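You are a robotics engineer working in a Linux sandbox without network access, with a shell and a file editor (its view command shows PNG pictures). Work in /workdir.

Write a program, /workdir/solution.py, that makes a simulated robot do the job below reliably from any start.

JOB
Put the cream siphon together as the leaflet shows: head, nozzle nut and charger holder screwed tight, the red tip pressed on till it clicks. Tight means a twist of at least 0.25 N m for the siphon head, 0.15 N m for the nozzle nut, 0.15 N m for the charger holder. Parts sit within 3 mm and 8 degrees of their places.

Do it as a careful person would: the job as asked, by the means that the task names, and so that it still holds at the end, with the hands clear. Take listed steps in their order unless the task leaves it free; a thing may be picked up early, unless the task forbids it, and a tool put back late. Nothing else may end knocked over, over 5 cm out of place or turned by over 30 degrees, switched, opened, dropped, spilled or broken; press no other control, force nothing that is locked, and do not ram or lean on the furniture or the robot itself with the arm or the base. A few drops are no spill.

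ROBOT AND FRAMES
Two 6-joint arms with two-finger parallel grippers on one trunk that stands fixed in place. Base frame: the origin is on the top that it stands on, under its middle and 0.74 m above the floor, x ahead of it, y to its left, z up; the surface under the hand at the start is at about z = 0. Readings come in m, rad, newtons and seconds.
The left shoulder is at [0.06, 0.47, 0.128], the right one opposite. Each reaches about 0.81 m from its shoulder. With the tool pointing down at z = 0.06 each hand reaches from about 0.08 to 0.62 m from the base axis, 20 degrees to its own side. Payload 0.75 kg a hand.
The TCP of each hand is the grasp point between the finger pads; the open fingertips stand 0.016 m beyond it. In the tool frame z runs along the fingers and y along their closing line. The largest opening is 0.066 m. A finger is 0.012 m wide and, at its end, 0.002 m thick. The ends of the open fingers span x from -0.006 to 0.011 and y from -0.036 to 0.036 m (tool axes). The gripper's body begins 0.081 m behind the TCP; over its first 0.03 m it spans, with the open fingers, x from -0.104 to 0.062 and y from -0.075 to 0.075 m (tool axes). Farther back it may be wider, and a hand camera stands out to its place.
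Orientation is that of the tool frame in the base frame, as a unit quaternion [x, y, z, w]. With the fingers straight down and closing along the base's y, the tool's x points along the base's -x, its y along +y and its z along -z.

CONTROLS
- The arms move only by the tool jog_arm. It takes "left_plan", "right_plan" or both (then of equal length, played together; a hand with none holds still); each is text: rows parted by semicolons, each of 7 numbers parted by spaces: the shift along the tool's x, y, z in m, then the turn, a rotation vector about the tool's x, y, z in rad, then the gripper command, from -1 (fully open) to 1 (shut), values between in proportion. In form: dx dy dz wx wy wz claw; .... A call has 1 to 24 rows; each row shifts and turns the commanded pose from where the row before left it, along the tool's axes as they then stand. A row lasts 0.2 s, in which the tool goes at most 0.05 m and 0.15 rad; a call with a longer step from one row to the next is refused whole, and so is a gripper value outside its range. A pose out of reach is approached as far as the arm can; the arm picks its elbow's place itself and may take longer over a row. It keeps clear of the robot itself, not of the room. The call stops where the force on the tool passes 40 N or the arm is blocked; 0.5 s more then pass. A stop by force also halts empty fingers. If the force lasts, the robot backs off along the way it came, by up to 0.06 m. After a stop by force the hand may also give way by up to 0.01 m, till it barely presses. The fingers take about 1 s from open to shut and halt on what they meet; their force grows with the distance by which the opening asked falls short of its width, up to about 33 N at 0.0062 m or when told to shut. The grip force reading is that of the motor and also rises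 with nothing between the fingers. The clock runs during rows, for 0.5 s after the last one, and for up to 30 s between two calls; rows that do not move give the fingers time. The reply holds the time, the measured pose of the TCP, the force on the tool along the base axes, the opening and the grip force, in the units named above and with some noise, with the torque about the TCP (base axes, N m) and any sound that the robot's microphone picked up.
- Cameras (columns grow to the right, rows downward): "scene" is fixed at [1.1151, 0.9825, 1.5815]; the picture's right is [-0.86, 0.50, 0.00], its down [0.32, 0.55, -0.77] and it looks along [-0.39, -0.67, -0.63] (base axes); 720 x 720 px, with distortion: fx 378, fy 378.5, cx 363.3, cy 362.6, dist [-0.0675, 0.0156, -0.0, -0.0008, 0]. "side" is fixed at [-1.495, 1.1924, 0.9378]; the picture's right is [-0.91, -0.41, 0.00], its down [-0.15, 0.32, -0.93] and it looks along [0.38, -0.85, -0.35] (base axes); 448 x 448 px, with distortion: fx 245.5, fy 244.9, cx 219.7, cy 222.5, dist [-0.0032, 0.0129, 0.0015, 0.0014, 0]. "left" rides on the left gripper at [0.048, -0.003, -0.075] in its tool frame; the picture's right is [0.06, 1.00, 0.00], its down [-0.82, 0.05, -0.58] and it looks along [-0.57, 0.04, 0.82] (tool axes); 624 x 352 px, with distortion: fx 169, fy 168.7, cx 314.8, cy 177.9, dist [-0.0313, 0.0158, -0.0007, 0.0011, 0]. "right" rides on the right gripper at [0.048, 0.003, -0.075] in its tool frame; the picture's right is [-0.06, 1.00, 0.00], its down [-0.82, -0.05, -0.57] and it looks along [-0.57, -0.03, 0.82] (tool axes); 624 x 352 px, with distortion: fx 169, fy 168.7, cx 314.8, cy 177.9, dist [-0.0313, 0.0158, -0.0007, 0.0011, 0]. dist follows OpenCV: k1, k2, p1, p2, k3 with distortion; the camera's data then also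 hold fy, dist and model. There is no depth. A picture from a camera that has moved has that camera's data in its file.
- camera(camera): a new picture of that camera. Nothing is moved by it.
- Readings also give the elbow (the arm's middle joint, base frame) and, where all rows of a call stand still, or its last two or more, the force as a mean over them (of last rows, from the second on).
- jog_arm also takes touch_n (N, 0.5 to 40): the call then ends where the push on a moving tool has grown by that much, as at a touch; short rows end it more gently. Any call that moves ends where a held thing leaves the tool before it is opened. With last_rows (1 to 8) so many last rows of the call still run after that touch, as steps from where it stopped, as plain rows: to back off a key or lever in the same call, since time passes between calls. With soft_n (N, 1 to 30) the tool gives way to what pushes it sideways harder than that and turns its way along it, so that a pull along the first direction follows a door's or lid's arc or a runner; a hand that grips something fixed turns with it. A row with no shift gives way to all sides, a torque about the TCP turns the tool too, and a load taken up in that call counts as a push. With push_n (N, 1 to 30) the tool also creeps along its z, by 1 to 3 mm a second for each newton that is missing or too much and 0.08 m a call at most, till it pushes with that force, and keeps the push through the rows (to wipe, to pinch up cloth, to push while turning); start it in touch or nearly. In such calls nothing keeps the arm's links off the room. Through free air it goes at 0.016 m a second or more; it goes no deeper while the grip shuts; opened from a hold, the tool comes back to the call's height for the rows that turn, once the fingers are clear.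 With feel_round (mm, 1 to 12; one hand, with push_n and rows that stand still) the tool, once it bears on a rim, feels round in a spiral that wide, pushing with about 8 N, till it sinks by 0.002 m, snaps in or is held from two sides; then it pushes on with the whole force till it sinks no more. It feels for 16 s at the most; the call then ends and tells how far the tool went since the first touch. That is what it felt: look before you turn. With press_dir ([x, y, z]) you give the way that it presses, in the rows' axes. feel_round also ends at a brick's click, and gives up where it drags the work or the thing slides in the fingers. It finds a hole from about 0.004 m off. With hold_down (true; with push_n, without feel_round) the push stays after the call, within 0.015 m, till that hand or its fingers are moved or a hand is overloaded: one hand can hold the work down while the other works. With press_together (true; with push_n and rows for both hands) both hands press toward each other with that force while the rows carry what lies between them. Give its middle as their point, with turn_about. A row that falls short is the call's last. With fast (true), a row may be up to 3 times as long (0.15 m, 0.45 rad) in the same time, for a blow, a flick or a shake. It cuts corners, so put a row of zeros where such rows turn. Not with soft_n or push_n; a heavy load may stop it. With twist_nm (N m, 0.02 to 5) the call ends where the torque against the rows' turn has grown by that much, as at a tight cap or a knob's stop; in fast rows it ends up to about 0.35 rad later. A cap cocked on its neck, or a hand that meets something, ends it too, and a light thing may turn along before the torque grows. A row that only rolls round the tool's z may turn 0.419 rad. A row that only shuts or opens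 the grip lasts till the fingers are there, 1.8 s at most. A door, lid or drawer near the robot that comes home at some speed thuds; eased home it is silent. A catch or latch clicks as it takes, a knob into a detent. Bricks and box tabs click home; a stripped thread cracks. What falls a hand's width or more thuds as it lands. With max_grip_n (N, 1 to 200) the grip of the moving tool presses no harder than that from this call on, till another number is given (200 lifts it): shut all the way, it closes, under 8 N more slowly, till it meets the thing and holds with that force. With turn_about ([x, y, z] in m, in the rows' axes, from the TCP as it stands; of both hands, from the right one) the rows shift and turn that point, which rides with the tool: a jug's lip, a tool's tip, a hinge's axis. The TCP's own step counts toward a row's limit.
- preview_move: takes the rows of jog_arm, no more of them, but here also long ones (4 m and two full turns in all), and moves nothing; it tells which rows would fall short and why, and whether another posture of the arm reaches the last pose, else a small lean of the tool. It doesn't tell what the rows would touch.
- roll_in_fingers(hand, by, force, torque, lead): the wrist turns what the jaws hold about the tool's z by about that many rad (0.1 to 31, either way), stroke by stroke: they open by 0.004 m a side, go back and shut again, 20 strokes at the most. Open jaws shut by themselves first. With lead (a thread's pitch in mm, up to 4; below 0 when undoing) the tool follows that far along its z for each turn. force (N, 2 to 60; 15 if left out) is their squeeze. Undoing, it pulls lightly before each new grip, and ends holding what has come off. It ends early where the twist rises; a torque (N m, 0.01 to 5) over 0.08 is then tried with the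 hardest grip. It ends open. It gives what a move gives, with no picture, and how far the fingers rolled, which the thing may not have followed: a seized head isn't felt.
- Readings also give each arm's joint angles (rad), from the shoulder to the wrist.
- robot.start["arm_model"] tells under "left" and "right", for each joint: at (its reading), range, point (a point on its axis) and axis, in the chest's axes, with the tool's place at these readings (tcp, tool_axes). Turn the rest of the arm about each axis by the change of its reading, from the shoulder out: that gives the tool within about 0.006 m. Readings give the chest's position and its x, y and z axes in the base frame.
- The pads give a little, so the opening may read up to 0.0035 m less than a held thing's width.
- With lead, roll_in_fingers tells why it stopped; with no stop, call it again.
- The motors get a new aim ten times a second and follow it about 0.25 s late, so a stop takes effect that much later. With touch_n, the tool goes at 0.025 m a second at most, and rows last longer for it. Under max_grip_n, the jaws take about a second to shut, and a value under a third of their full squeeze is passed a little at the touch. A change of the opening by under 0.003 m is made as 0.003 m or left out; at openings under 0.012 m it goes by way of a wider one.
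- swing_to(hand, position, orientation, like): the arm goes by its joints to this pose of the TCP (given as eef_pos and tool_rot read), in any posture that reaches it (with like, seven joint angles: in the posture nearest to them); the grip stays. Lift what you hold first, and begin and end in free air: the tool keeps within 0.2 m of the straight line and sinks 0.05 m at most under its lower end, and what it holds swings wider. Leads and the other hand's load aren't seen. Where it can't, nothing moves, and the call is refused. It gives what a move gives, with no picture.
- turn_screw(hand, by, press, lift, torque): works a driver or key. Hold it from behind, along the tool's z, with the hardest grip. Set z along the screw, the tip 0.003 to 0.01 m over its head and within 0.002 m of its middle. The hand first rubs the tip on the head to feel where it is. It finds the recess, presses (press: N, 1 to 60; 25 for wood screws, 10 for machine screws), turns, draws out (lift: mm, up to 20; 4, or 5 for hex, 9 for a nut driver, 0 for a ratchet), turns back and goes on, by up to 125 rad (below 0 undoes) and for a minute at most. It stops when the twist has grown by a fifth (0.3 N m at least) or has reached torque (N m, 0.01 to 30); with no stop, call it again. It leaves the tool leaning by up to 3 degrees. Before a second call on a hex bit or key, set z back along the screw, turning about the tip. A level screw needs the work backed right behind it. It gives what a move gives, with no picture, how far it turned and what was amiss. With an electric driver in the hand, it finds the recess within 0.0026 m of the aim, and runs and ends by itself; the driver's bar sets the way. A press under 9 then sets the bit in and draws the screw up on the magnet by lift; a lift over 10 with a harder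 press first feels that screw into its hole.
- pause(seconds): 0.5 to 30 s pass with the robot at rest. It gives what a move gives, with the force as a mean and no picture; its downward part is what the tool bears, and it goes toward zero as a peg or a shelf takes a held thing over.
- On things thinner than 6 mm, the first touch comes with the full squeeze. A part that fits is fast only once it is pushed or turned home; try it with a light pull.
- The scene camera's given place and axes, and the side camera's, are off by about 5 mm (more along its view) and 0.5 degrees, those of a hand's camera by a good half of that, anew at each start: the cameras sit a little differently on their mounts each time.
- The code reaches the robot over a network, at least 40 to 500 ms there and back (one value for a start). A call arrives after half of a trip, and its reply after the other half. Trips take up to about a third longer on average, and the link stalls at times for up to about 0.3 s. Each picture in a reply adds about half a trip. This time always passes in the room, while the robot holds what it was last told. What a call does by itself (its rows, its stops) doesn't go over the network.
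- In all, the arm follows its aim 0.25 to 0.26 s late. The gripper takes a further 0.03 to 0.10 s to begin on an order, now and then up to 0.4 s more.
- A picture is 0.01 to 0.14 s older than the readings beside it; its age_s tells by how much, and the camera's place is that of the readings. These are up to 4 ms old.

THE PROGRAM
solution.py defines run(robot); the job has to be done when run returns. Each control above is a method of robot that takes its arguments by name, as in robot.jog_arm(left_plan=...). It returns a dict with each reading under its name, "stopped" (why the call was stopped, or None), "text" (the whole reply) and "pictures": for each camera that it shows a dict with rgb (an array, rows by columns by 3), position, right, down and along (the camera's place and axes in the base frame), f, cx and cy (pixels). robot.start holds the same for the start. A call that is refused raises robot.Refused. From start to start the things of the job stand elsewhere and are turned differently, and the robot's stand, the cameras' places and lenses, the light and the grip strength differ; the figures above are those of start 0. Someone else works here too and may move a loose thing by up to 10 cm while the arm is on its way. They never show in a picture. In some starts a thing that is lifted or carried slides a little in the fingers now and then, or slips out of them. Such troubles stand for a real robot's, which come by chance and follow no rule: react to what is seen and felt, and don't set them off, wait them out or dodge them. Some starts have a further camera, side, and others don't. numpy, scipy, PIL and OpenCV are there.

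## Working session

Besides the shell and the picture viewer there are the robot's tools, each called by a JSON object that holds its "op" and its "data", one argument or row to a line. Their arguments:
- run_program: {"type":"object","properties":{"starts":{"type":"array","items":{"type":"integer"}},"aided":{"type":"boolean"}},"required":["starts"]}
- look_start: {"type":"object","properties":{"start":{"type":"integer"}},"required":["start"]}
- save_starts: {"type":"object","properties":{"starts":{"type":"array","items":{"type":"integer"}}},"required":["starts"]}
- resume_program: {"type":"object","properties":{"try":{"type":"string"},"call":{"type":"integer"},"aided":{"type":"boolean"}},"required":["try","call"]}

Start 0 reads:
time: 0.0
left_eef_pos: [0.2712, 0.1049, 0.3079]
left_tool_rot: [0.0, 1.0, 0.005, -0.003]
left_ft_force: [-0.3, -0.5, 0.7]
left_moment: [0.03, -0.04, -0.01]
left_grip_width: 0.0661
left_grip_force: 0.1
left_joint angles: [1.047, 0.298, 0.0, 0.895, 0.0, 1.96, 1.047]
left_elbow: [0.1329, 0.3439, 0.397]
right_eef_pos: [0.3153, -0.1606, 0.2724]
right_tool_rot: [-0.001, 1.0, -0.005, -0.005]
right_ft_force: [0.0, 1.0, -0.4]
right_moment: [-0.03, 0.02, -0.01]
right_grip_width: 0.0661
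right_grip_force: 0.0
right_joint angles: [0.88, 0.171, 0.0, 1.203, 0.003, 1.784, 0.878]
right_elbow: [0.13, -0.3849, 0.4129]
chest position: [-0.0, -0.0001, 0.128]
chest axes: [[1.0, 0.0, 0.0], [0.0, 1.0, 0.0], [0.0, 0.0, 1.0]]
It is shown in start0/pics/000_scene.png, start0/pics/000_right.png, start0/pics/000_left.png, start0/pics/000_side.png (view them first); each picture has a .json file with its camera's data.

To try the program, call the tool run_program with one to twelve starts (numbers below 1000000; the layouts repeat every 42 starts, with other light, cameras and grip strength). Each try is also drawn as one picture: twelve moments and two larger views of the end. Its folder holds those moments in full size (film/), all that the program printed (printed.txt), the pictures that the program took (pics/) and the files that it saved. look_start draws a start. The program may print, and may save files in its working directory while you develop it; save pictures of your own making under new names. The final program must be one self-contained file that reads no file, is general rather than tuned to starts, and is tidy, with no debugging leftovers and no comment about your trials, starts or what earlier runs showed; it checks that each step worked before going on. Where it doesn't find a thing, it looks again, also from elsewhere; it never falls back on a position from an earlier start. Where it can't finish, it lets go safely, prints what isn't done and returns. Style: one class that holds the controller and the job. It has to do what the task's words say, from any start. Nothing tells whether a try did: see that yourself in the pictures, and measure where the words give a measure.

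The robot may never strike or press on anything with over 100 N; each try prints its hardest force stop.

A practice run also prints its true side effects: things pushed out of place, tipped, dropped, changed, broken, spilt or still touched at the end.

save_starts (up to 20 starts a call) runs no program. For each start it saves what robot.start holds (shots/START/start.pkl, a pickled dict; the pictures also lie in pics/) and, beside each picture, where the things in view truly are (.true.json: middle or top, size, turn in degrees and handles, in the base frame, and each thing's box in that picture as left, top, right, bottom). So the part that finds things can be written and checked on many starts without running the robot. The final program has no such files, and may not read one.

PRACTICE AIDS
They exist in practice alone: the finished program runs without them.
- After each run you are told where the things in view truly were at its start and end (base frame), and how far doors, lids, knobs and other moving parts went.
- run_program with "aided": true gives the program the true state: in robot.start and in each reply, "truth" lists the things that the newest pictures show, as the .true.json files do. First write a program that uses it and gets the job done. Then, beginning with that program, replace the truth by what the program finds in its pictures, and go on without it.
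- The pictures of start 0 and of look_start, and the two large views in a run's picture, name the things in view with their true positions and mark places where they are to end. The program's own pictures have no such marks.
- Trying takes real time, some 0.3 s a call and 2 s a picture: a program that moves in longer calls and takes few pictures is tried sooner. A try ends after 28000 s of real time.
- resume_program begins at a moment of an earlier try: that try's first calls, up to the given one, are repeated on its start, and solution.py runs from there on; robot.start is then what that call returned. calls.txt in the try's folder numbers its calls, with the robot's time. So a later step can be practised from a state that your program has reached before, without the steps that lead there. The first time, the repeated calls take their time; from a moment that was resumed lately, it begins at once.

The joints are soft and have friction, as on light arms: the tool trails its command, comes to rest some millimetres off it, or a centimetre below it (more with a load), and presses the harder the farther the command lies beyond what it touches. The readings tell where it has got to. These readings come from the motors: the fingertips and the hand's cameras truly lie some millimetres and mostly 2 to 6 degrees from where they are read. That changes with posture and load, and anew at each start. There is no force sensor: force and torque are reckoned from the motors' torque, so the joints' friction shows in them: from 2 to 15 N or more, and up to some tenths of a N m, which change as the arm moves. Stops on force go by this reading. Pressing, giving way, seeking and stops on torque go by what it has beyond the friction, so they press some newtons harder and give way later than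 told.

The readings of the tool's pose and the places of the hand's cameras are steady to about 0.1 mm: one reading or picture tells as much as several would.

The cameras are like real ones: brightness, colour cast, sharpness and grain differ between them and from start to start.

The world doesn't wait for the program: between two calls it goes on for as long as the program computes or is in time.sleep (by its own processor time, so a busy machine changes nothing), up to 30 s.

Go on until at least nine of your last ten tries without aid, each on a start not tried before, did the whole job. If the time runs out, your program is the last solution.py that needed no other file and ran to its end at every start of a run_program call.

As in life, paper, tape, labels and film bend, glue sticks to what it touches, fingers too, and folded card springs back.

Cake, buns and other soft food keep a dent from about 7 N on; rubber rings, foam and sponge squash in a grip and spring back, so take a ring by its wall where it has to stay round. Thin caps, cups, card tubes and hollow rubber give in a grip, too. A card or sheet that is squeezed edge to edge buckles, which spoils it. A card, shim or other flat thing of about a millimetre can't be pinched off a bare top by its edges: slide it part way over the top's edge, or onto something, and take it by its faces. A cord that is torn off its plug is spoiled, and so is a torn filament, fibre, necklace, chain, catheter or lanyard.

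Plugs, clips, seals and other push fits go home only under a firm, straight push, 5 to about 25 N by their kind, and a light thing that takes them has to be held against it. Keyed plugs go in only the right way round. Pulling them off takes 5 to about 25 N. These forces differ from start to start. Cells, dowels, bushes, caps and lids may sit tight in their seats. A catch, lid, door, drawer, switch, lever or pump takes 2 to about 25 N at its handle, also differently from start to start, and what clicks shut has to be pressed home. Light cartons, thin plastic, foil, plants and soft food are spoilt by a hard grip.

```bash
cd /workdir; ls -laR . | head -60; for f in start0/pics/*.json; do echo $f; cat $f; echo; done; nproc; free -g; python3 -V; pip list 2>/dev/null
```

```text
.:
total 16
drwxr-xr-x  4 agent agent 4096 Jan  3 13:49 .
drwxr-xr-x 22 root  root  4096 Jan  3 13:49 ..
drwxr-xr-x  2 agent agent 4096 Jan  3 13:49 pics
drwxr-xr-x  3 agent agent 4096 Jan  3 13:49 start0

./pics:
total 8
drwxr-xr-x 2 agent agent 4096 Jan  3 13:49 .
drwxr-xr-x 4 agent agent 4096 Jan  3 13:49 ..

./start0:
total 12
drwxr-xr-x 3 agent agent 4096 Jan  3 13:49 .
drwxr-xr-x 4 agent agent 4096 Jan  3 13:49 ..
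drwxr-xr-x 2 agent agent 4096 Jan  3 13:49 pics

./start0/pics:
total 1620
drwxr-xr-x 2 agent agent   4096 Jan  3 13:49 .
drwxr-xr-x 3 agent agent   4096 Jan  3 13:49 ..
-rw-r--r-- 1 agent agent    275 Jan  1  1970 000_left.json
-rw-r--r-- 1 agent agent 280775 Jan  1  1970 000_left.png
-rw-r--r-- 1 agent agent    279 Jan  1  1970 000_right.json
-rw-r--r-- 1 agent agent 290551 Jan  1  1970 000_right.png
-rw-r--r-- 1 agent agent    275 Jan  1  1970 000_scene.json
-rw-r--r-- 1 agent agent 765000 Jan  1  1970 000_scene.png
-rw-r--r-- 1 agent agent    275 Jan  1  1970 000_side.json
-rw-r--r-- 1 agent agent 294319 Jan  1  1970 000_side.png
start0/pics/000_left.json
{"position": [0.2249, 0.1022, 0.3829], "right": [-0.0612, 0.9981, 0.0118], "down": [0.819, 0.0434, 0.5722], "along": [0.5705, 0.0447, -0.8201], "f": 169.0, "cx": 314.8, "cy": 177.9, "fy": 168.7, "dist": [-0.0313, 0.0158, -0.0007, 0.0011, 0], "model": "radial", "age_s": 0.03}
start0/pics/000_right.json
{"position": [0.2684, -0.1566, 0.3479], "right": [0.0582, 0.9982, -0.0098], "down": [0.8227, -0.0424, 0.5668], "along": [0.5654, -0.041, -0.8238], "f": 169.0, "cx": 314.8, "cy": 177.9, "fy": 168.7, "dist": [-0.0313, 0.0158, -0.0007, 0.0011, 0], "model": "radial", "age_s": 0.024}
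start0/pics/000_scene.json
{"position": [1.1151, 0.9825, 1.5815], "right": [-0.8632, 0.5048, 0.0], "down": [0.3199, 0.5471, -0.7735], "along": [-0.3905, -0.6677, -0.6337], "f": 378.0, "cx": 363.3, "cy": 362.6, "fy": 378.5, "dist": [-0.0675, 0.0156, -0.0, -0.0008, 0], "model": "radial", "age_s": 0.023}
start0/pics/000_side.json
{"position": [-1.495, 1.1924, 0.9378], "right": [-0.9125, -0.4091, 0.0], "down": [-0.1452, 0.324, -0.9349], "along": [0.3824, -0.8531, -0.355], "f": 245.5, "cx": 219.7, "cy": 222.5, "fy": 244.9, "dist": [-0.0032, 0.0129, 0.0015, 0.0014, 0], "model": "radial", "age_s": 0.031}
2
               total        used        free      shared  buff/cache   available
Mem:               3           0           3           0           0           3
Swap:              0           0           0
Python 3.13.15
```

View /workdir/start0/pics/000_scene.png

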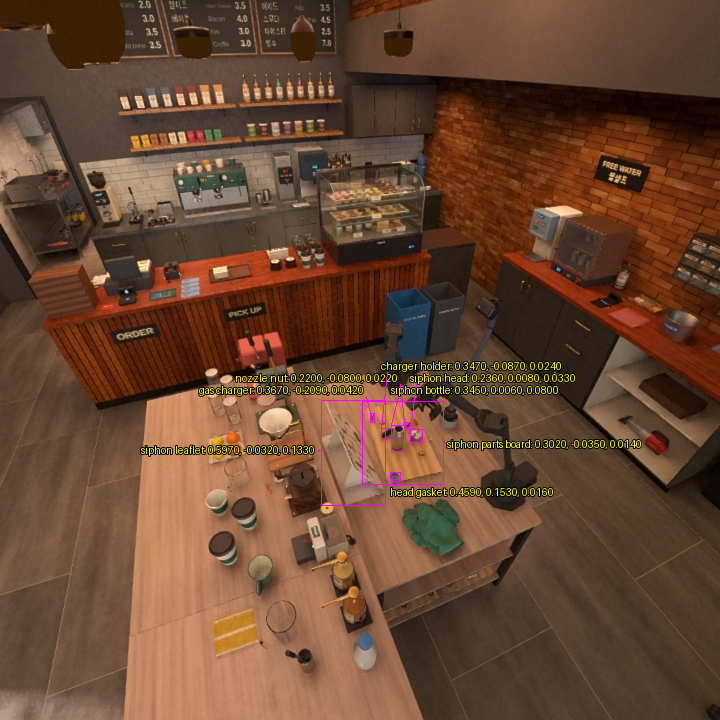

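View /workdir/start0/pics/000_right.png

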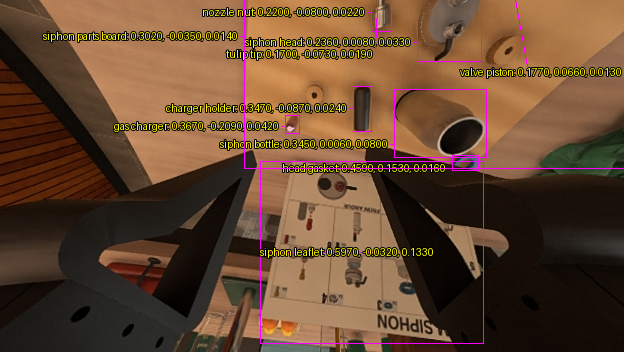

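View /workdir/start0/pics/000_left.png

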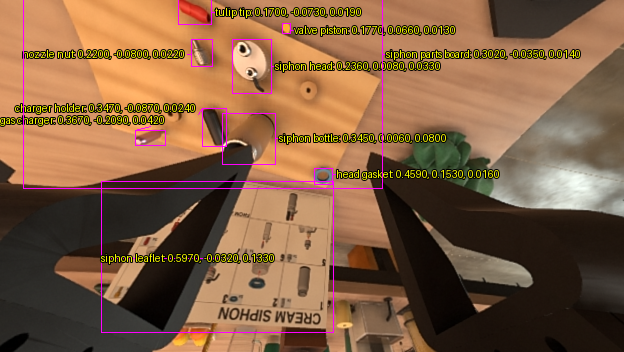

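View /workdir/start0/pics/000_side.png

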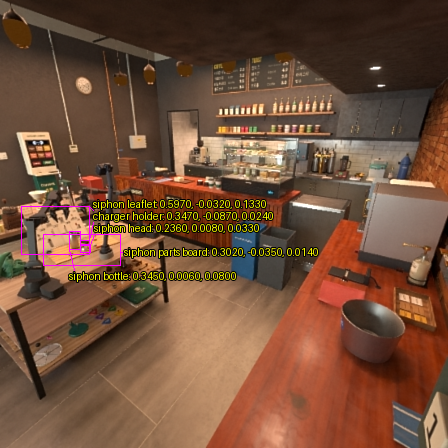

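{"op": "save_starts", "data": {
  "starts": [0,1,2,3,4,5,6,7,8,9,10,11,12,13,14,15,16,17,18,19]
}}

```text
shots/0: start.pkl, pics/000_scene.true.json, pics/000_right.true.json, pics/000_left.true.json, pics/000_side.true.json
shots/1: start.pkl, pics/000_scene.true.json, pics/000_right.true.json, pics/000_left.true.json, pics/000_side.true.json
shots/2: start.pkl, pics/000_scene.true.json, pics/000_right.true.json, pics/000_left.true.json, pics/000_side.true.json
shots/3: start.pkl, pics/000_scene.true.json, pics/000_right.true.json, pics/000_left.true.json, pics/000_side.true.json
shots/4: start.pkl, pics/000_scene.true.json, pics/000_right.true.json, pics/000_left.true.json, pics/000_side.true.json
shots/5: start.pkl, pics/000_scene.true.json, pics/000_right.true.json, pics/000_left.true.json, pics/000_side.true.json
shots/6: start.pkl, pics/000_scene.true.json, pics/000_right.true.json, pics/000_left.true.json, pics/000_side.true.json
shots/7: start.pkl, pics/000_scene.true.json, pics/000_right.true.json, pics/000_left.true.json, pics/000_side.true.json
shots/8: start.pkl, pics/000_scene.true.json, pics/000_right.true.json, pics/000_left.true.json, pics/000_side.true.json
shots/9: start.pkl, pics/000_scene.true.json, pics/000_right.true.json, pics/000_left.true.json, pics/000_side.true.json
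shots/10: start.pkl, pics/000_scene.true.json, pics/000_right.true.json, pics/000_left.true.json, pics/000_side.true.json
shots/11: start.pkl, pics/000_scene.true.json, pics/000_right.true.json, pics/000_left.true.json, pics/000_side.true.json
shots/12: start.pkl, pics/000_scene.true.json, pics/000_right.true.json, pics/000_left.true.json, pics/000_side.true.json
shots/13: start.pkl, pics/000_scene.true.json, pics/000_right.true.json, pics/000_left.true.json, pics/000_side.true.json
shots/14: start.pkl, pics/000_scene.true.json, pics/000_right.true.json, pics/000_left.true.json, pics/000_side.true.json
shots/15: start.pkl, pics/000_scene.true.json, pics/000_right.true.json, pics/000_left.true.json, pics/000_side.true.json
shots/16: start.pkl, pics/000_scene.true.json, pics/000_right.true.json, pics/000_left.true.json, pics/000_side.true.json
shots/17: start.pkl, pics/000_scene.true.json, pics/000_right.true.json, pics/000_left.true.json, pics/000_side.true.json
shots/18: start.pkl, pics/000_scene.true.json, pics/000_right.true.json, pics/000_left.true.json, pics/000_side.true.json
shots/19: start.pkl, pics/000_scene.true.json, pics/000_right.true.json, pics/000_left.true.json, pics/000_side.true.json
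```

```bash
cd /workdir; ls -R shots | head -40; python3 -c "
import numpy, scipy, PIL, cv2
print(numpy.__version__, scipy.__version__, PIL.__version__, cv2.__version__)"; python3 -c "import matplotlib; print(matplotlib.__version__)"; python3 -c "import torch"; which gcc g++ cc; python3 -c "
import pkgutil
print([m.name for m in pkgutil.iter_modules() if 'site-packages' in str(m.module_finder)])"
```

```text
shots:
0
1
10
11
12
13
14
15
16
17
18
19
2
3
4
5
6
7
8
9

shots/0:
pics
start.pkl

shots/0/pics:
000_left.json
000_left.png
000_left.true.json
000_right.json
000_right.png
000_right.true.json
000_scene.json
000_scene.png
000_scene.true.json
000_side.json
000_side.png
000_side.true.json

2.3.5 1.16.1 12.3.0 4.12.0
['OpenGL', 'PIL', 'absl', 'etils', 'fsspec', 'glfw', 'importlib_resources', 'mujoco', 'numpy', 'scipy', 'typing_extensions', 'zipp']Traceback (most recent call last):
  File "<string>", line 1, in <module>
    import matplotlib; print(matplotlib.__version__)
    ^^^^^^^^^^^^^^^^^
ModuleNotFoundError: No module named 'matplotlib'
Traceback (most recent call last):
  File "<string>", line 1, in <module>
    import torch
ModuleNotFoundError: No module named 'torch'
which: no gcc in (/usr/local/sbin:/usr/local/bin:/usr/sbin:/usr/bin:/sbin:/bin)
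which: no g++ in (/usr/local/sbin:/usr/local/bin:/usr/sbin:/usr/bin:/sbin:/bin)
which: no cc in (/usr/local/sbin:/usr/local/bin:/usr/sbin:/usr/bin:/sbin:/bin)
```

```bash
cd /workdir; for c in scene left right; do cat shots/0/pics/000_$c.true.json; echo; echo; done; python3 -c "
import pickle, numpy as np
s=pickle.load(open('shots/0/start.pkl','rb'))
for k,v in s.items():
    if k=='pictures':
        for c,p in v.items(): print(c,{a:(b.shape if a=='rgb' else b) for a,b in p.items()})
    else: print(k, repr(v))
"
```

```text
{"time_s": 0.0, "things": [{"name": "siphon bottle", "centre": [0.345, 0.006, 0.08], "size": [0.06, 0.06, 0.14], "yaw": 127.0, "tilt": 0, "foot_top_z": [0.01, 0.15], "box": [391, 425, 405, 451]}, {"name": "head gasket", "centre": [0.459, 0.153, 0.016], "size": [0.047, 0.047, 0.011], "yaw": -120.0, "tilt": 0, "foot_top_z": [0.01, 0.021], "box": [390, 472, 400, 481]}, {"name": "valve piston", "centre": [0.177, 0.066, 0.013], "size": [0.012, 0.012, 0.026], "yaw": 128.0, "tilt": 0, "foot_top_z": [0.0, 0.026]}, {"name": "gas charger", "centre": [0.367, -0.209, 0.042], "size": [0.018, 0.017, 0.064], "yaw": -59.0, "tilt": 0, "foot_top_z": [0.01, 0.074], "box": [370, 413, 374, 422]}, {"name": "siphon head", "centre": [0.236, 0.008, 0.033], "size": [0.08, 0.06, 0.046], "yaw": -165.0, "tilt": 0, "foot_top_z": [0.01, 0.056], "box": [410, 429, 422, 442]}, {"name": "nozzle nut", "centre": [0.22, -0.08, 0.022], "size": [0.023, 0.023, 0.034], "yaw": -169.0, "tilt": 90, "foot_top_z": [0.01, 0.033], "box": [404, 422, 410, 429]}, {"name": "charger holder", "centre": [0.347, -0.087, 0.024], "size": [0.027, 0.027, 0.073], "yaw": -78.0, "tilt": 90, "foot_top_z": [0.01, 0.037], "box": [381, 428, 393, 438]}, {"name": "tulip tip", "centre": [0.17, -0.073, 0.019], "size":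 [0.019, 0.019, 0.038], "yaw": -107.0, "tilt": 87, "foot_top_z": [0.009, 0.029]}, {"name": "siphon parts board", "centre": [0.302, -0.035, 0.014], "size": [0.5, 0.28, 0.027], "yaw": -106.0, "tilt": 0, "foot_top_z": [0.0, 0.027], "box": [362, 401, 443, 484]}, {"name": "siphon leaflet", "centre": [0.597, -0.032, 0.133], "size": [0.42, 0.193, 0.265], "yaw": -100.0, "tilt": 0, "foot_top_z": [0.0, 0.265], "box": [321, 400, 385, 505]}]}

{"time_s": 0.0, "things": [{"name": "siphon bottle", "centre": [0.345, 0.006, 0.08], "size": [0.06, 0.06, 0.14], "yaw": 127.0, "tilt": 0, "foot_top_z": [0.01, 0.15], "box": [222, 113, 275, 164]}, {"name": "head gasket", "centre": [0.459, 0.153, 0.016], "size": [0.047, 0.047, 0.011], "yaw": -120.0, "tilt": 0, "foot_top_z": [0.01, 0.021], "box": [314, 168, 332, 184]}, {"name": "valve piston", "centre": [0.177, 0.066, 0.013], "size": [0.012, 0.012, 0.026], "yaw": 128.0, "tilt": 0, "foot_top_z": [0.0, 0.026], "box": [282, 23, 290, 33]}, {"name": "gas charger", "centre": [0.367, -0.209, 0.042], "size": [0.018, 0.017, 0.064], "yaw": -59.0, "tilt": 0, "foot_top_z": [0.01, 0.074], "box": [135, 130, 165, 145]}, {"name": "siphon head", "centre": [0.236, 0.008, 0.033], "size": [0.08, 0.06, 0.046], "yaw": -165.0, "tilt": 0, "foot_top_z": [0.01, 0.056], "box": [232, 39, 271, 93]}, {"name": "nozzle nut", "centre": [0.22, -0.08, 0.022], "size": [0.023, 0.023, 0.034], "yaw": -169.0, "tilt": 90, "foot_top_z": [0.01, 0.033], "box": [191, 39, 212, 66]}, {"name": "charger holder", "centre": [0.347, -0.087, 0.024], "size": [0.027, 0.027, 0.073], "yaw": -78.0, "tilt": 90, "foot_top_z": [0.01, 0.037], "box": [202, 108, 226, 146]}, {"name": "tulip tip", "centre": [0.17, -0.073, 0.019], "size": [0.019, 0.019, 0.038], "yaw": -107.0, "tilt": 87, "foot_top_z": [0.009, 0.029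], "box": [178, -2, 211, 24]}, {"name": "siphon parts board", "centre": [0.302, -0.035, 0.014], "size": [0.5, 0.28, 0.027], "yaw": -106.0, "tilt": 0, "foot_top_z": [0.0, 0.027], "box": [23, -77, 382, 188]}, {"name": "siphon leaflet", "centre": [0.597, -0.032, 0.133], "size": [0.42, 0.193, 0.265], "yaw": -100.0, "tilt": 0, "foot_top_z": [0.0, 0.265], "box": [101, 181, 333, 332]}]}

{"time_s": 0.0, "things": [{"name": "siphon bottle", "centre": [0.345, 0.006, 0.08], "size": [0.06, 0.06, 0.14], "yaw": 127.0, "tilt": 0, "foot_top_z": [0.01, 0.15], "box": [394, 89, 486, 157]}, {"name": "head gasket", "centre": [0.459, 0.153, 0.016], "size": [0.047, 0.047, 0.011], "yaw": -120.0, "tilt": 0, "foot_top_z": [0.01, 0.021], "box": [452, 155, 478, 170]}, {"name": "valve piston", "centre": [0.177, 0.066, 0.013], "size": [0.012, 0.012, 0.026], "yaw": 128.0, "tilt": 0, "foot_top_z": [0.0, 0.026], "box": [508, -65, 546, -40]}, {"name": "gas charger", "centre": [0.367, -0.209, 0.042], "size": [0.018, 0.017, 0.064], "yaw": -59.0, "tilt": 0, "foot_top_z": [0.01, 0.074], "box": [285, 115, 299, 133]}, {"name": "siphon head", "centre": [0.236, 0.008, 0.033], "size": [0.08, 0.06, 0.046], "yaw": -165.0, "tilt": 0, "foot_top_z": [0.01, 0.056], "box": [417, -24, 481, 61]}, {"name": "nozzle nut", "centre": [0.22, -0.08, 0.022], "size": [0.023, 0.023, 0.034], "yaw": -169.0, "tilt": 90, "foot_top_z": [0.01, 0.033], "box": [371, -7, 391, 31]}, {"name": "charger holder", "centre": [0.347, -0.087, 0.024], "size": [0.027, 0.027, 0.073], "yaw": -78.0, "tilt": 90, "foot_top_z": [0.01, 0.037], "box": [353, 86, 371, 131]}, {"name": "tulip tip", "centre": [0.17, -0.073, 0.019], "size": [0.019, 0.019, 0.038], "yaw": -107.0, "tilt": 87, "foot_top_z": [0.009, 0.029], "box": [379, -49, 415, -33]}, {"name": "siphon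 parts board", "centre": [0.302, -0.035, 0.014], "size": [0.5, 0.28, 0.027], "yaw": -106.0, "tilt": 0, "foot_top_z": [0.0, 0.027], "box": [244, -101, 689, 168]}, {"name": "siphon leaflet", "centre": [0.597, -0.032, 0.133], "size": [0.42, 0.193, 0.265], "yaw": -100.0, "tilt": 0, "foot_top_z": [0.0, 0.265], "box": [260, 161, 483, 343]}]}

stopped None
text 'time: 0.0\nleft_eef_pos: [0.2712, 0.1049, 0.3079]\nleft_tool_rot: [0.0, 1.0, 0.005, -0.003]\nleft_ft_force: [-0.3, -0.5, 0.7]\nleft_moment: [0.03, -0.04, -0.01]\nleft_grip_width: 0.0661\nleft_grip_force: 0.1\nleft_joint angles: [1.047, 0.298, 0.0, 0.895, 0.0, 1.96, 1.047]\nleft_elbow: [0.1329, 0.3439, 0.397]\nright_eef_pos: [0.3153, -0.1606, 0.2724]\nright_tool_rot: [-0.001, 1.0, -0.005, -0.005]\nright_ft_force: [0.0, 1.0, -0.4]\nright_moment: [-0.03, 0.02, -0.01]\nright_grip_width: 0.0661\nright_grip_force: 0.0\nright_joint angles: [0.88, 0.171, 0.0, 1.203, 0.003, 1.784, 0.878]\nright_elbow: [0.13, -0.3849, 0.4129]\nchest position: [-0.0, -0.0001, 0.128]\nchest axes: [[1.0, 0.0, 0.0], [0.0, 1.0, 0.0], [0.0, 0.0, 1.0]]'
time 0.0
left_eef_pos [0.2712, 0.1049, 0.3079]
left_tool_rot [0.0, 1.0, 0.005, -0.003]
left_ft_force [-0.3, -0.5, 0.7]
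left_moment [0.03, -0.04, -0.01]
left_grip_width 0.0661
left_grip_force 0.1
left_joint angles [1.047, 0.298, 0.0, 0.895, 0.0, 1.96, 1.047]
left_elbow [0.1329, 0.3439, 0.397]
right_eef_pos [0.3153, -0.1606, 0.2724]
right_tool_rot [-0.001, 1.0, -0.005, -0.005]
right_ft_force [0.0, 1.0, -0.4]
right_moment [-0.03, 0.02, -0.01]
right_grip_width 0.0661
right_grip_force 0.0
right_joint angles [0.88, 0.171, 0.0, 1.203, 0.003, 1.784, 0.878]
right_elbow [0.13, -0.3849, 0.4129]
chest position [-0.0, -0.0001, 0.128]
chest axes [[1.0, 0.0, 0.0], [0.0, 1.0, 0.0], [0.0, 0.0, 1.0]]
scene {'position': array([1.1151, 0.9825, 1.5815]), 'right': array([-0.8632,  0.5048,  0.    ]), 'down': array([ 0.3199,  0.5471, -0.7735]), 'along': array([-0.3905, -0.6677, -0.6337]), 'f': 378.0, 'cx': 363.3, 'cy': 362.6, 'fy': 378.5, 'dist': array([-0.0675,  0.0156, -0.    , -0.0008,  0.    ]), 'model': 'radial', 'age_s': 0.023, 'rgb': (720, 720, 3)}
right {'position': array([ 0.2684, -0.1566,  0.3479]), 'right': array([ 0.0582,  0.9982, -0.0098]), 'down': array([ 0.8227, -0.0424,  0.5668]), 'along': array([ 0.5654, -0.041 , -0.8238]), 'f': 169.0, 'cx': 314.8, 'cy': 177.9, 'fy': 168.7, 'dist': array([-0.0313,  0.0158, -0.0007,  0.0011,  0.    ]), 'model': 'radial', 'age_s': 0.024, 'rgb': (352, 624, 3)}
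left {'position': array([0.2249, 0.1022, 0.3829]), 'right': array([-0.0612,  0.9981,  0.0118]), 'down': array([0.819 , 0.0434, 0.5722]), 'along': array([ 0.5705,  0.0447, -0.8201]), 'f': 169.0, 'cx': 314.8, 'cy': 177.9, 'fy': 168.7, 'dist': array([-0.0313,  0.0158, -0.0007,  0.0011,  0.    ]), 'model': 'radial', 'age_s': 0.03, 'rgb': (352, 624, 3)}
side {'position': array([-1.495 ,  1.1924,  0.9378]), 'right': array([-0.9125, -0.4091,  0.    ]), 'down': array([-0.1452,  0.324 , -0.9349]), 'along': array([ 0.3824, -0.8531, -0.355 ]), 'f': 245.5, 'cx': 219.7, 'cy': 222.5, 'fy': 244.9, 'dist': array([-0.0032,  0.0129,  0.0015,  0.0014,  0.    ]), 'model': 'radial', 'age_s': 0.031, 'rgb': (448, 448, 3)}
arm_model {'left': {'at': [1.04667, 0.29863, 0.0, 0.8957, -0.00052, 1.95948, 1.0465], 'range': [[-3.05433, 3.05433], [-1.81514, 1.22173], [0.0, 0.0], [0.03491, 3.10669], [-3.05433, 3.05433], [-1.8326, 2.19911], [-3.05433, 3.05433]], 'point': [[0.06, 0.47, -0.048], [0.06, 0.47, 0.0], [0.06, 0.47, 0.0], [0.1327, 0.3443, 0.2692], [0.2258, 0.1833, 0.3428], [0.2723, 0.1028, 0.3795], [0.2717, 0.1039, 0.2748]], 'axis': [[0.0, 0.0, -1.0], [0.8657, 0.5005, 0.0], [0.0, 0.0, 0.0], [0.8657, 0.5005, 0.0], [-0.4654, 0.8051, -0.3676], [0.8656, 0.5007, 0.0005], [0.0057, -0.0109, 0.9999]], 'slides': [False, False, False, False, False, False, False], 'tcp': [0.2712, 0.1049, 0.1798], 'tool_axes': [[-1.0, -0.0008, 0.0049], [-0.0008, 0.9999, 0.0109], [-0.0049, 0.0109, -0.9999]]}, 'right': {'at': [0.87947, 0.17191, 0.0, 1.20166, 0.00314, 1.78303, 0.87825], 'range': [[-3.05433, 3.05433], [-1.81514, 1.22173], [0.0, 0.0], [0.03491, 3.10669], [-3.05433, 3.05433], [-1.8326, 2.19911], [-3.05433, 3.05433]], 'point': [[0.06, -0.47, -0.048], [0.06, -0.47, 0.0], [0.06, -0.47, 0.0], [0.1301, -0.3853, 0.2854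], [0.2552, -0.2342, 0.3246], [0.3177, -0.1586, 0.3442], [0.3164, -0.1596, 0.2395]], 'axis': [[0.0, 0.0, 1.0], [-0.7704, 0.6376, 0.0], [0.0, 0.0, 0.0], [-0.7704, 0.6376, 0.0], [0.6252, 0.7555, 0.1959], [-0.7708, 0.6371, 0.0031], [-0.012, -0.0097, -0.9999]], 'slides': [False, False, False, False, False, False, False], 'tcp': [0.3154, -0.1606, 0.1445], 'tool_axes': [[-0.9999, -0.0009, 0.0112], [-0.001, 1.0, -0.0097], [-0.0112, -0.0097, -0.9999]]}}
```

{"op": "save_starts", "data": {
  "starts": [20,21,22,23,24,25,26,27,28,29,30,31,32,33,34,35,36,37,38,39]
}}

```text
shots/20: start.pkl, pics/000_scene.true.json, pics/000_right.true.json, pics/000_left.true.json, pics/000_side.true.json
shots/21: start.pkl, pics/000_scene.true.json, pics/000_right.true.json, pics/000_left.true.json, pics/000_side.true.json
shots/22: start.pkl, pics/000_scene.true.json, pics/000_right.true.json, pics/000_left.true.json, pics/000_side.true.json
shots/23: start.pkl, pics/000_scene.true.json, pics/000_right.true.json, pics/000_left.true.json, pics/000_side.true.json
shots/24: start.pkl, pics/000_scene.true.json, pics/000_right.true.json, pics/000_left.true.json, pics/000_side.true.json
shots/25: start.pkl, pics/000_scene.true.json, pics/000_right.true.json, pics/000_left.true.json, pics/000_side.true.json
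shots/26: start.pkl, pics/000_scene.true.json, pics/000_right.true.json, pics/000_left.true.json, pics/000_side.true.json
shots/27: start.pkl, pics/000_scene.true.json, pics/000_right.true.json, pics/000_left.true.json, pics/000_side.true.json
shots/28: start.pkl, pics/000_scene.true.json, pics/000_right.true.json, pics/000_left.true.json, pics/000_side.true.json
shots/29: start.pkl, pics/000_scene.true.json, pics/000_right.true.json, pics/000_left.true.json, pics/000_side.true.json
shots/30: start.pkl, pics/000_scene.true.json, pics/000_right.true.json, pics/000_left.true.json, pics/000_side.true.json
shots/31: start.pkl, pics/000_scene.true.json, pics/000_right.true.json, pics/000_left.true.json, pics/000_side.true.json
shots/32: start.pkl, pics/000_scene.true.json, pics/000_right.true.json, pics/000_left.true.json, pics/000_side.true.json
shots/33: start.pkl, pics/000_scene.true.json, pics/000_right.true.json, pics/000_left.true.json, pics/000_side.true.json
shots/34: start.pkl, pics/000_scene.true.json, pics/000_right.true.json, pics/000_left.true.json, pics/000_side.true.json
shots/35: start.pkl, pics/000_scene.true.json, pics/000_right.true.json, pics/000_left.true.json, pics/000_side.true.json
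shots/36: start.pkl, pics/000_scene.true.json, pics/000_right.true.json, pics/000_left.true.json, pics/000_side.true.json
shots/37: start.pkl, pics/000_scene.true.json, pics/000_right.true.json, pics/000_left.true.json, pics/000_side.true.json
shots/38: start.pkl, pics/000_scene.true.json, pics/000_right.true.json, pics/000_left.true.json, pics/000_side.true.json
shots/39: start.pkl, pics/000_scene.true.json, pics/000_right.true.json, pics/000_left.true.json, pics/000_side.true.json
```

```bash
cd /workdir; mkdir -p v; cat > tools.py <<'EOF'
import cv2, numpy as np, json, glob, os
def mont(files, out, cols=2, scale=1.0, rot=False, labels=None, crop=None):
    ims=[]
    for i,f in enumerate(files):
        im=cv2.imread(f) if isinstance(f,str) else f
        if crop is not None: im=im[crop[1]:crop[3],crop[0]:crop[2]]
        if rot: im=cv2.rotate(im,cv2.ROTATE_180)
        im=cv2.resize(im,None,fx=scale,fy=scale,interpolation=cv2.INTER_CUBIC if scale>1 else cv2.INTER_AREA)
        lab=labels[i] if labels else (f[-28:] if isinstance(f,str) else str(i))
        cv2.putText(im,str(lab),(4,14),cv2.FONT_HERSHEY_SIMPLEX,0.45,(0,255,255),1)
        ims.append(im)
    h=max(i.shape[0] for i in ims); w=max(i.shape[1] for i in ims)
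    rows=(len(ims)+cols-1)//cols
    M=np.zeros((rows*h,cols*w,3),np.uint8)
    for i,im in enumerate(ims):
        M[(i//cols)*h:(i//cols)*h+im.shape[0],(i%cols)*w:(i%cols)*w+im.shape[1]]=im
    cv2.imwrite(out,M)
EOF
python3 -c "
from tools import *
mont(['shots/0/pics/000_right.png','shots/0/pics/000_left.png'],'v/a.png',cols=1,scale=2.4,rot=True)
import json
for s in range(40):
    T={}
    for c in ['scene','left','right','side']:
        try:
            for t in json.load(open(f'shots/{s}/pics/000_{c}.true.json'))['things']: T[t['name']]=t
        except FileNotFoundError: pass
    print(s,' | '.join(f\"{n.split()[-1][:4]} {t['centre'][0]:.2f},{t['centre'][1]:.2f},{t['centre'][2]:.3f} t{t['tilt']} y{t['yaw']:.0f}\" for n,t in sorted(T.items())))
"
```

```text
0 hold 0.35,-0.09,0.024 t90 y-78 | char 0.37,-0.21,0.042 t0 y-59 | gask 0.46,0.15,0.016 t0 y-120 | nut 0.22,-0.08,0.022 t90 y-169 | bott 0.34,0.01,0.080 t0 y127 | head 0.24,0.01,0.033 t0 y-165 | leaf 0.60,-0.03,0.133 t0 y-100 | boar 0.30,-0.04,0.014 t0 y-106 | tip 0.17,-0.07,0.019 t87 y-107 | pist 0.18,0.07,0.013 t0 y128Traceback (most recent call last):
  File "<string>", line 11, in <module>
    print(s,' | '.join(f"{n.split()[-1][:4]} {t['centre'][0]:.2f},{t['centre'][1]:.2f},{t['centre'][2]:.3f} t{t['tilt']} y{t['yaw']:.0f}" for n,t in sorted(T.items())))
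            ~~~~~~~~~~^^^^^^^^^^^^^^^^^^^^^^^^^^^^^^^^^^^^^^^^^^^^^^^^^^^^^^^^^^^^^^^^^^^^^^^^^^^^^^^^^^^^^^^^^^^^^^^^^^^^^^^^^^^^^^^^^^^^^^^^^^^^^^^^^^^^^^^^^^^^^^^^^
  File "<string>", line 11, in <genexpr>
    print(s,' | '.join(f"{n.split()[-1][:4]} {t['centre'][0]:.2f},{t['centre'][1]:.2f},{t['centre'][2]:.3f} t{t['tilt']} y{t['yaw']:.0f}" for n,t in sorted(T.items())))
                                                                                                              ~^^^^^^^^
KeyError: 'tilt'
```

View /workdir/v/a.png

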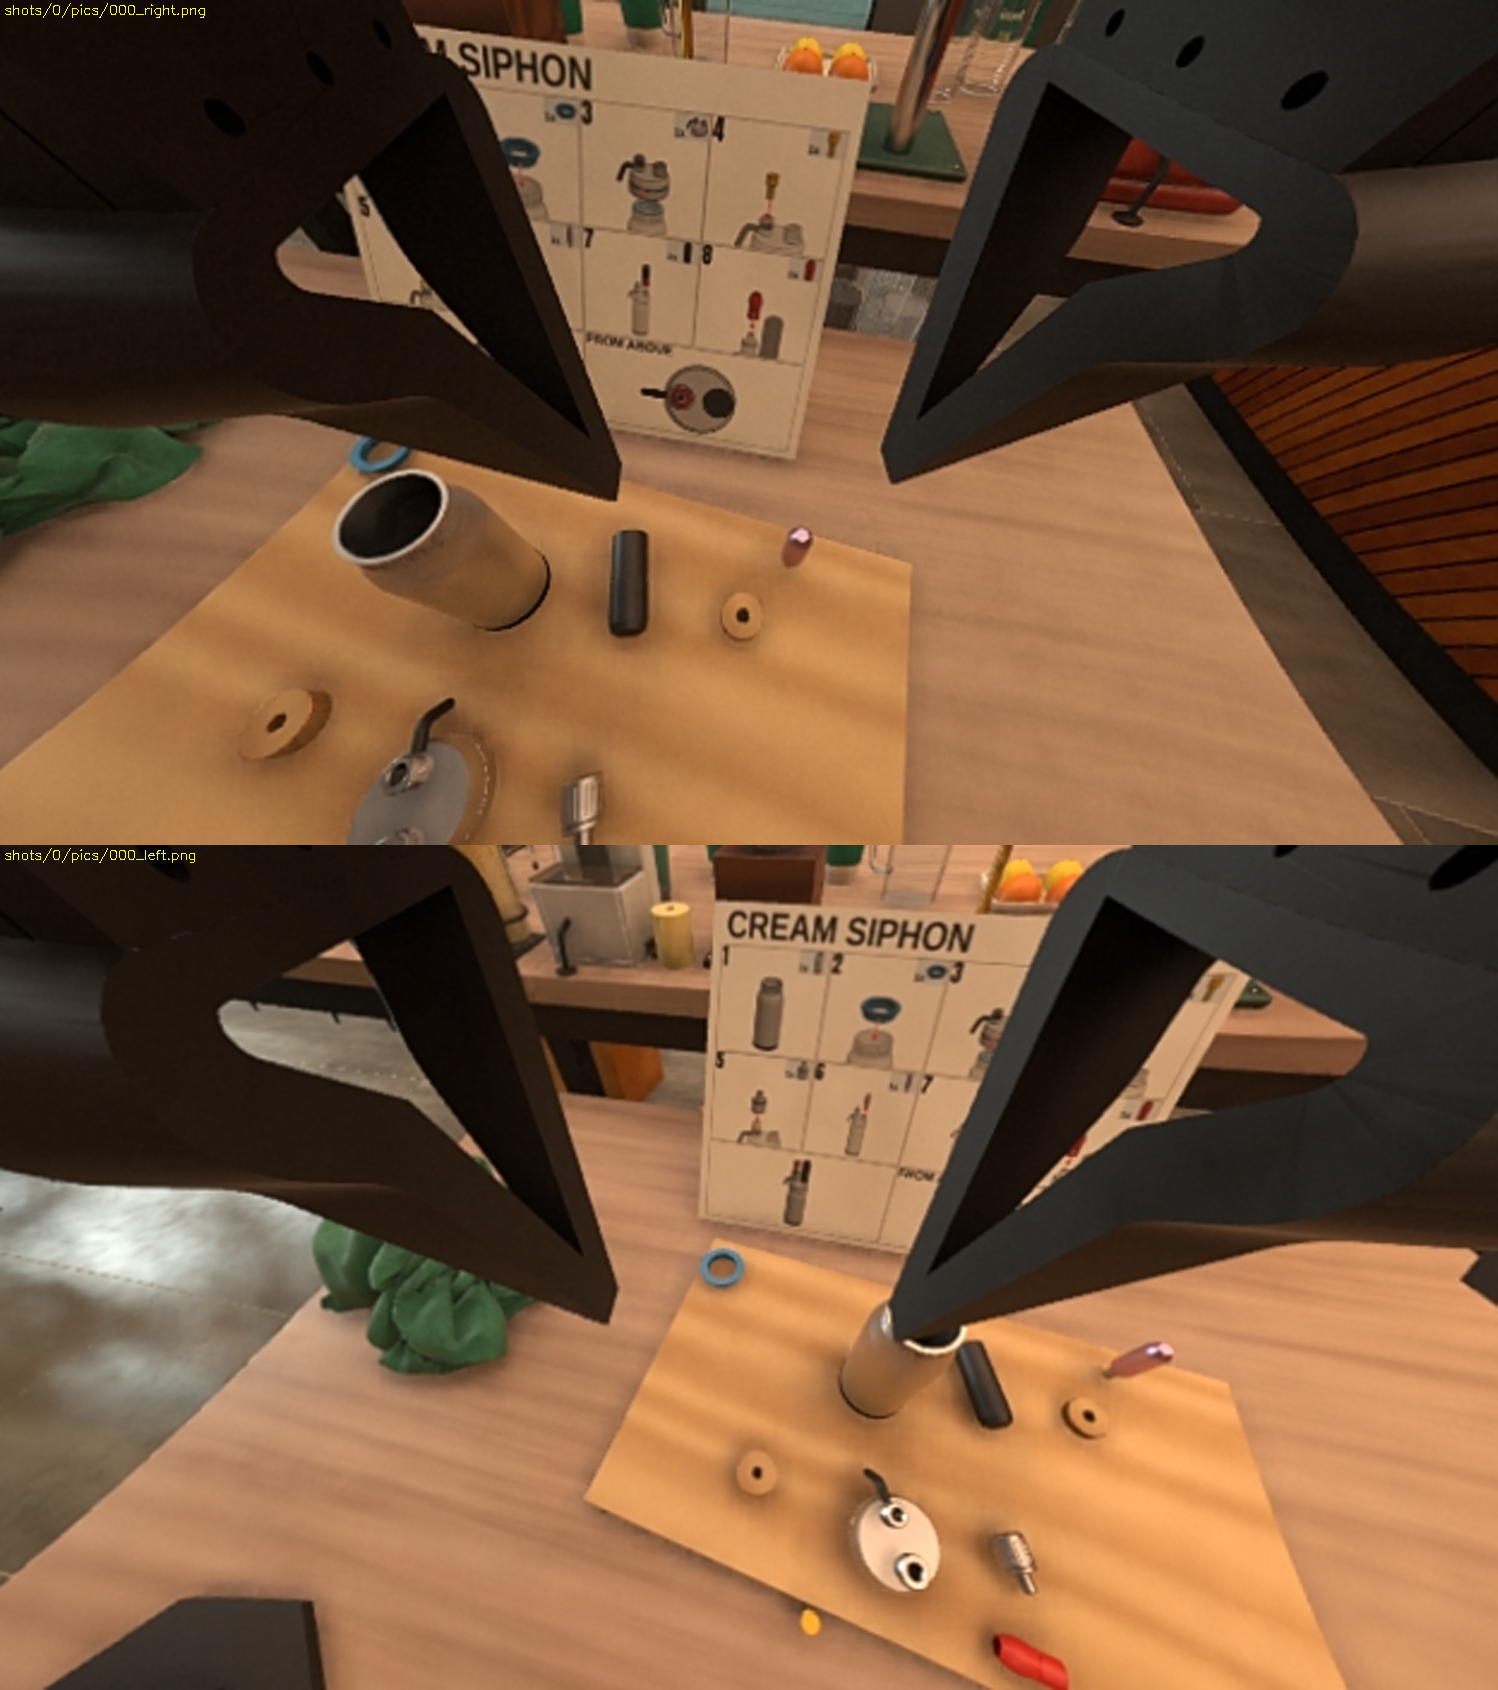

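```bash
cd /workdir; cat >> tools.py <<'EOF'
def truth(s):
    T={}
    for c in ['scene','left','right','side']:
        try:
            for t in json.load(open(f'shots/{s}/pics/000_{c}.true.json'))['things']: T[t['name']]=t
        except FileNotFoundError: pass
    return T
EOF
python3 -c "
from tools import *
names=set()
for s in range(40): names|=set(truth(s))
print(names)
for s in range(3):
    for n,t in truth(s).items():
        if 'tilt' not in t: print(s,t)
for n in sorted(names):
    print(n)
    out=[]
    for s in range(40):
        t=truth(s).get(n)
        if t is None: continue
        out.append(f\"{s}:{t['centre'][0]:.2f},{t['centre'][1]:.2f},{t['centre'][2]:.3f} t{t.get('tilt')} y{t.get('yaw',0):.0f}\")
    print('  '+' | '.join(out))
    print('  sizes',set(tuple(truth(s)[n]['size']) for s in range(40) if n in truth(s)))
"
```

```text
{'nozzle nut', 'valve piston', 'tulip tip', 'label printer cover', 'coffee filter bag', 'siphon parts board', 'head gasket', 'label roll', 'siphon head', 'charger holder', 'green staff t-shirt', 'siphon bottle', 'gas charger', 'siphon leaflet'}
1 {'name': 'green staff t-shirt', 'centre': [0.354, 0.501, 0.04], 'corners': [[0.257, 0.602, 0.013], [0.27, 0.38, 0.021], [0.452, 0.39, 0.003], [0.383, 0.625, 0.058]], 'top_z': 0.13, 'own_corners': [[0.431, 0.402, 0.002], [0.233, 0.501, 0.002], [0.241, 0.485, 0.019], [0.406, 0.509, 0.001]], 'lies_open': 0.14, 'neck': [0.274, 0.547, 0.011], 'box': [201, 284, 247, 321]}
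2 {'name': 'green staff t-shirt', 'centre': [0.37, 0.395, 0.04], 'corners': [[0.304, 0.519, 0.013], [0.258, 0.302, 0.021], [0.436, 0.262, 0.003], [0.432, 0.507, 0.058]], 'top_z': 0.13, 'own_corners': [[0.419, 0.279, 0.002], [0.255, 0.428, 0.002], [0.258, 0.41, 0.019], [0.423, 0.389, 0.001]], 'lies_open': 0.14, 'neck': [0.307, 0.461, 0.011], 'box': [-8, 248, 39, 276]}
charger holder
  0:0.35,-0.09,0.024 t90 y-78 | 1:0.36,-0.13,0.023 t89 y51 | 2:0.33,-0.20,0.024 t90 y43 | 3:0.34,-0.22,0.023 t89 y-5 | 4:0.39,-0.07,0.024 t90 y-80 | 5:0.49,-0.00,0.013 t90 y5 | 6:0.34,-0.20,0.023 t89 y15 | 7:0.42,-0.23,0.024 t90 y52 | 8:0.37,-0.13,0.023 t89 y-66 | 9:0.37,-0.23,0.013 t90 y-76 | 10:0.35,0.02,0.024 t90 y151 | 11:0.33,0.02,0.024 t90 y118 | 12:0.19,-0.06,0.024 t90 y-55 | 13:0.36,-0.07,0.023 t90 y-53 | 14:0.45,-0.07,0.023 t89 y162 | 15:0.36,-0.06,0.024 t90 y22 | 16:0.45,-0.02,0.023 t90 y16 | 17:0.43,0.09,0.024 t90 y86 | 18:0.32,-0.22,0.023 t89 y-8 | 19:0.36,-0.25,0.013 t90 y105 | 20:0.31,-0.19,0.024 t90 y-106 | 21:0.34,-0.09,0.024 t90 y-3 | 22:0.22,-0.18,0.024 t90 y-71 | 23:0.29,-0.35,0.023 t89 y50 | 24:0.27,0.03,0.023 t90 y50 | 25:0.29,-0.25,0.024 t90 y-97 | 26:0.38,0.05,0.023 t90 y-125 | 27:0.41,-0.20,0.023 t89 y-147 | 28:0.38,-0.15,0.023 t89 y-13 | 29:0.22,-0.34,0.013 t90 y-129 | 30:0.36,-0.06,0.024 t90 y38 | 31:0.30,-0.08,0.024 t90 y-93 | 32:0.46,-0.11,0.023 t90 y103 | 33:0.34,-0.15,0.024 t90 y75 | 34:0.34,-0.18,0.023 t90 y-60 | 35:0.35,-0.05,0.024 t90 y79 | 36:0.37,-0.13,0.024 t90 y-61 | 37:0.37,-0.22,0.019 t80 y-144 | 38:0.42,0.01,0.024 t90 y69 | 39:0.38,-0.04,0.023 t89 y37
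  sizes {(0.027, 0.027, 0.073)}
coffee filter bag
  10:0.74,0.01,0.168 t0 y101 | 11:0.72,0.01,0.168 t0 y91 | 12:0.71,-0.01,0.168 t0 y88 | 33:0.71,0.07,0.168 t0 y99 | 35:0.73,-0.06,0.168 t0 y92
  sizes {(0.042, 0.04, 0.015)}
gas charger
  0:0.37,-0.21,0.042 t0 y-59 | 1:0.52,-0.17,0.042 t0 y103 | 2:0.21,-0.16,0.042 t0 y150 | 3:0.25,-0.24,0.042 t0 y90 | 4:0.23,-0.24,0.042 t0 y28 | 5:0.36,-0.04,0.042 t0 y110 | 6:0.44,-0.25,0.042 t0 y85 | 7:0.30,-0.12,0.042 t0 y64 | 8:0.42,0.17,0.042 t0 y-98 | 9:0.33,-0.04,0.042 t0 y90 | 10:0.39,-0.05,0.042 t0 y82 | 11:0.27,-0.21,0.042 t0 y19 | 12:0.27,-0.00,0.042 t0 y55 | 13:0.24,-0.37,0.032 t0 y26 | 14:0.41,0.01,0.042 t0 y34 | 15:0.28,0.02,0.042 t0 y-38 | 16:0.33,-0.07,0.042 t0 y9 | 17:0.42,-0.29,0.032 t0 y-87 | 18:0.25,-0.27,0.042 t0 y3 | 19:0.39,0.10,0.042 t0 y154 | 20:0.22,-0.18,0.042 t0 y55 | 21:0.26,-0.11,0.042 t0 y40 | 22:0.19,-0.26,0.032 t0 y114 | 23:0.22,-0.02,0.042 t0 y-48 | 24:0.31,-0.03,0.042 t0 y-23 | 25:0.42,-0.05,0.042 t0 y151 | 26:0.27,-0.06,0.042 t0 y-20 | 27:0.45,-0.15,0.042 t0 y-49 | 28:0.23,-0.24,0.032 t0 y-173 | 29:0.31,-0.02,0.042 t0 y111 | 30:0.45,0.09,0.042 t0 y153 | 31:0.35,-0.33,0.032 t0 y-23 | 32:0.41,-0.20,0.042 t0 y-92 | 33:0.24,0.10,0.042 t0 y172 | 34:0.43,-0.09,0.042 t0 y95 | 35:0.22,-0.25,0.042 t0 y-40 | 36:0.39,-0.01,0.042 t0 y-45 | 37:0.42,0.00,0.042 t0 y-72 | 38:0.34,-0.35,0.032 t0 y-165 | 39:0.40,0.01,0.042 t0 y-161
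  sizes {(0.018, 0.017, 0.064)}
green staff t-shirt
  1:0.35,0.50,0.040 tNone y0 | 2:0.37,0.40,0.040 tNone y0 | 4:0.41,0.41,0.040 tNone y0 | 6:0.37,0.41,0.040 tNone y0 | 7:0.32,0.45,0.040 tNone y0 | 9:0.35,0.49,0.040 tNone y0 | 10:0.32,0.39,0.040 tNone y0 | 11:0.37,0.45,0.040 tNone y0 | 13:0.34,0.36,0.040 tNone y0 | 15:0.45,0.37,0.040 tNone y0 | 16:0.32,0.50,0.040 tNone y0 | 17:0.31,0.45,0.040 tNone y0 | 18:0.42,0.40,0.040 tNone y0 | 19:0.37,0.52,0.040 tNone y0 | 20:0.33,0.34,0.040 tNone y0 | 21:0.42,0.43,0.040 tNone y0 | 22:0.45,0.43,0.040 tNone y0 | 23:0.38,0.32,0.040 tNone y0 | 24:0.39,0.48,0.040 tNone y0 | 25:0.46,0.34,0.040 tNone y0 | 27:0.46,0.43,0.040 tNone y0 | 28:0.37,0.47,0.040 tNone y0 | 29:0.39,0.39,0.040 tNone y0 | 30:0.30,0.58,0.040 tNone y0 | 31:0.32,0.42,0.040 tNone y0 | 32:0.34,0.45,0.040 tNone y0 | 33:0.31,0.46,0.040 tNone y0 | 34:0.33,0.49,0.040 tNone y0 | 35:0.38,0.38,0.040 tNone y0 | 36:0.42,0.38,0.040 tNone y0 | 37:0.38,0.51,0.040 tNone y0 | 38:0.36,0.40,0.040 tNone y0 | 39:0.34,0.42,0.040 tNone y0Traceback (most recent call last):
  File "<string>", line 17, in <module>
    print('  sizes',set(tuple(truth(s)[n]['size']) for s in range(40) if n in truth(s)))
                    ~~~^^^^^^^^^^^^^^^^^^^^^^^^^^^^^^^^^^^^^^^^^^^^^^^^^^^^^^^^^^^^^^^^
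  File "<string>", line 17, in <genexpr>
    print('  sizes',set(tuple(truth(s)[n]['size']) for s in range(40) if n in truth(s)))
                              ~~~~~~~~~~~^^^^^^^^
KeyError: 'size'
```

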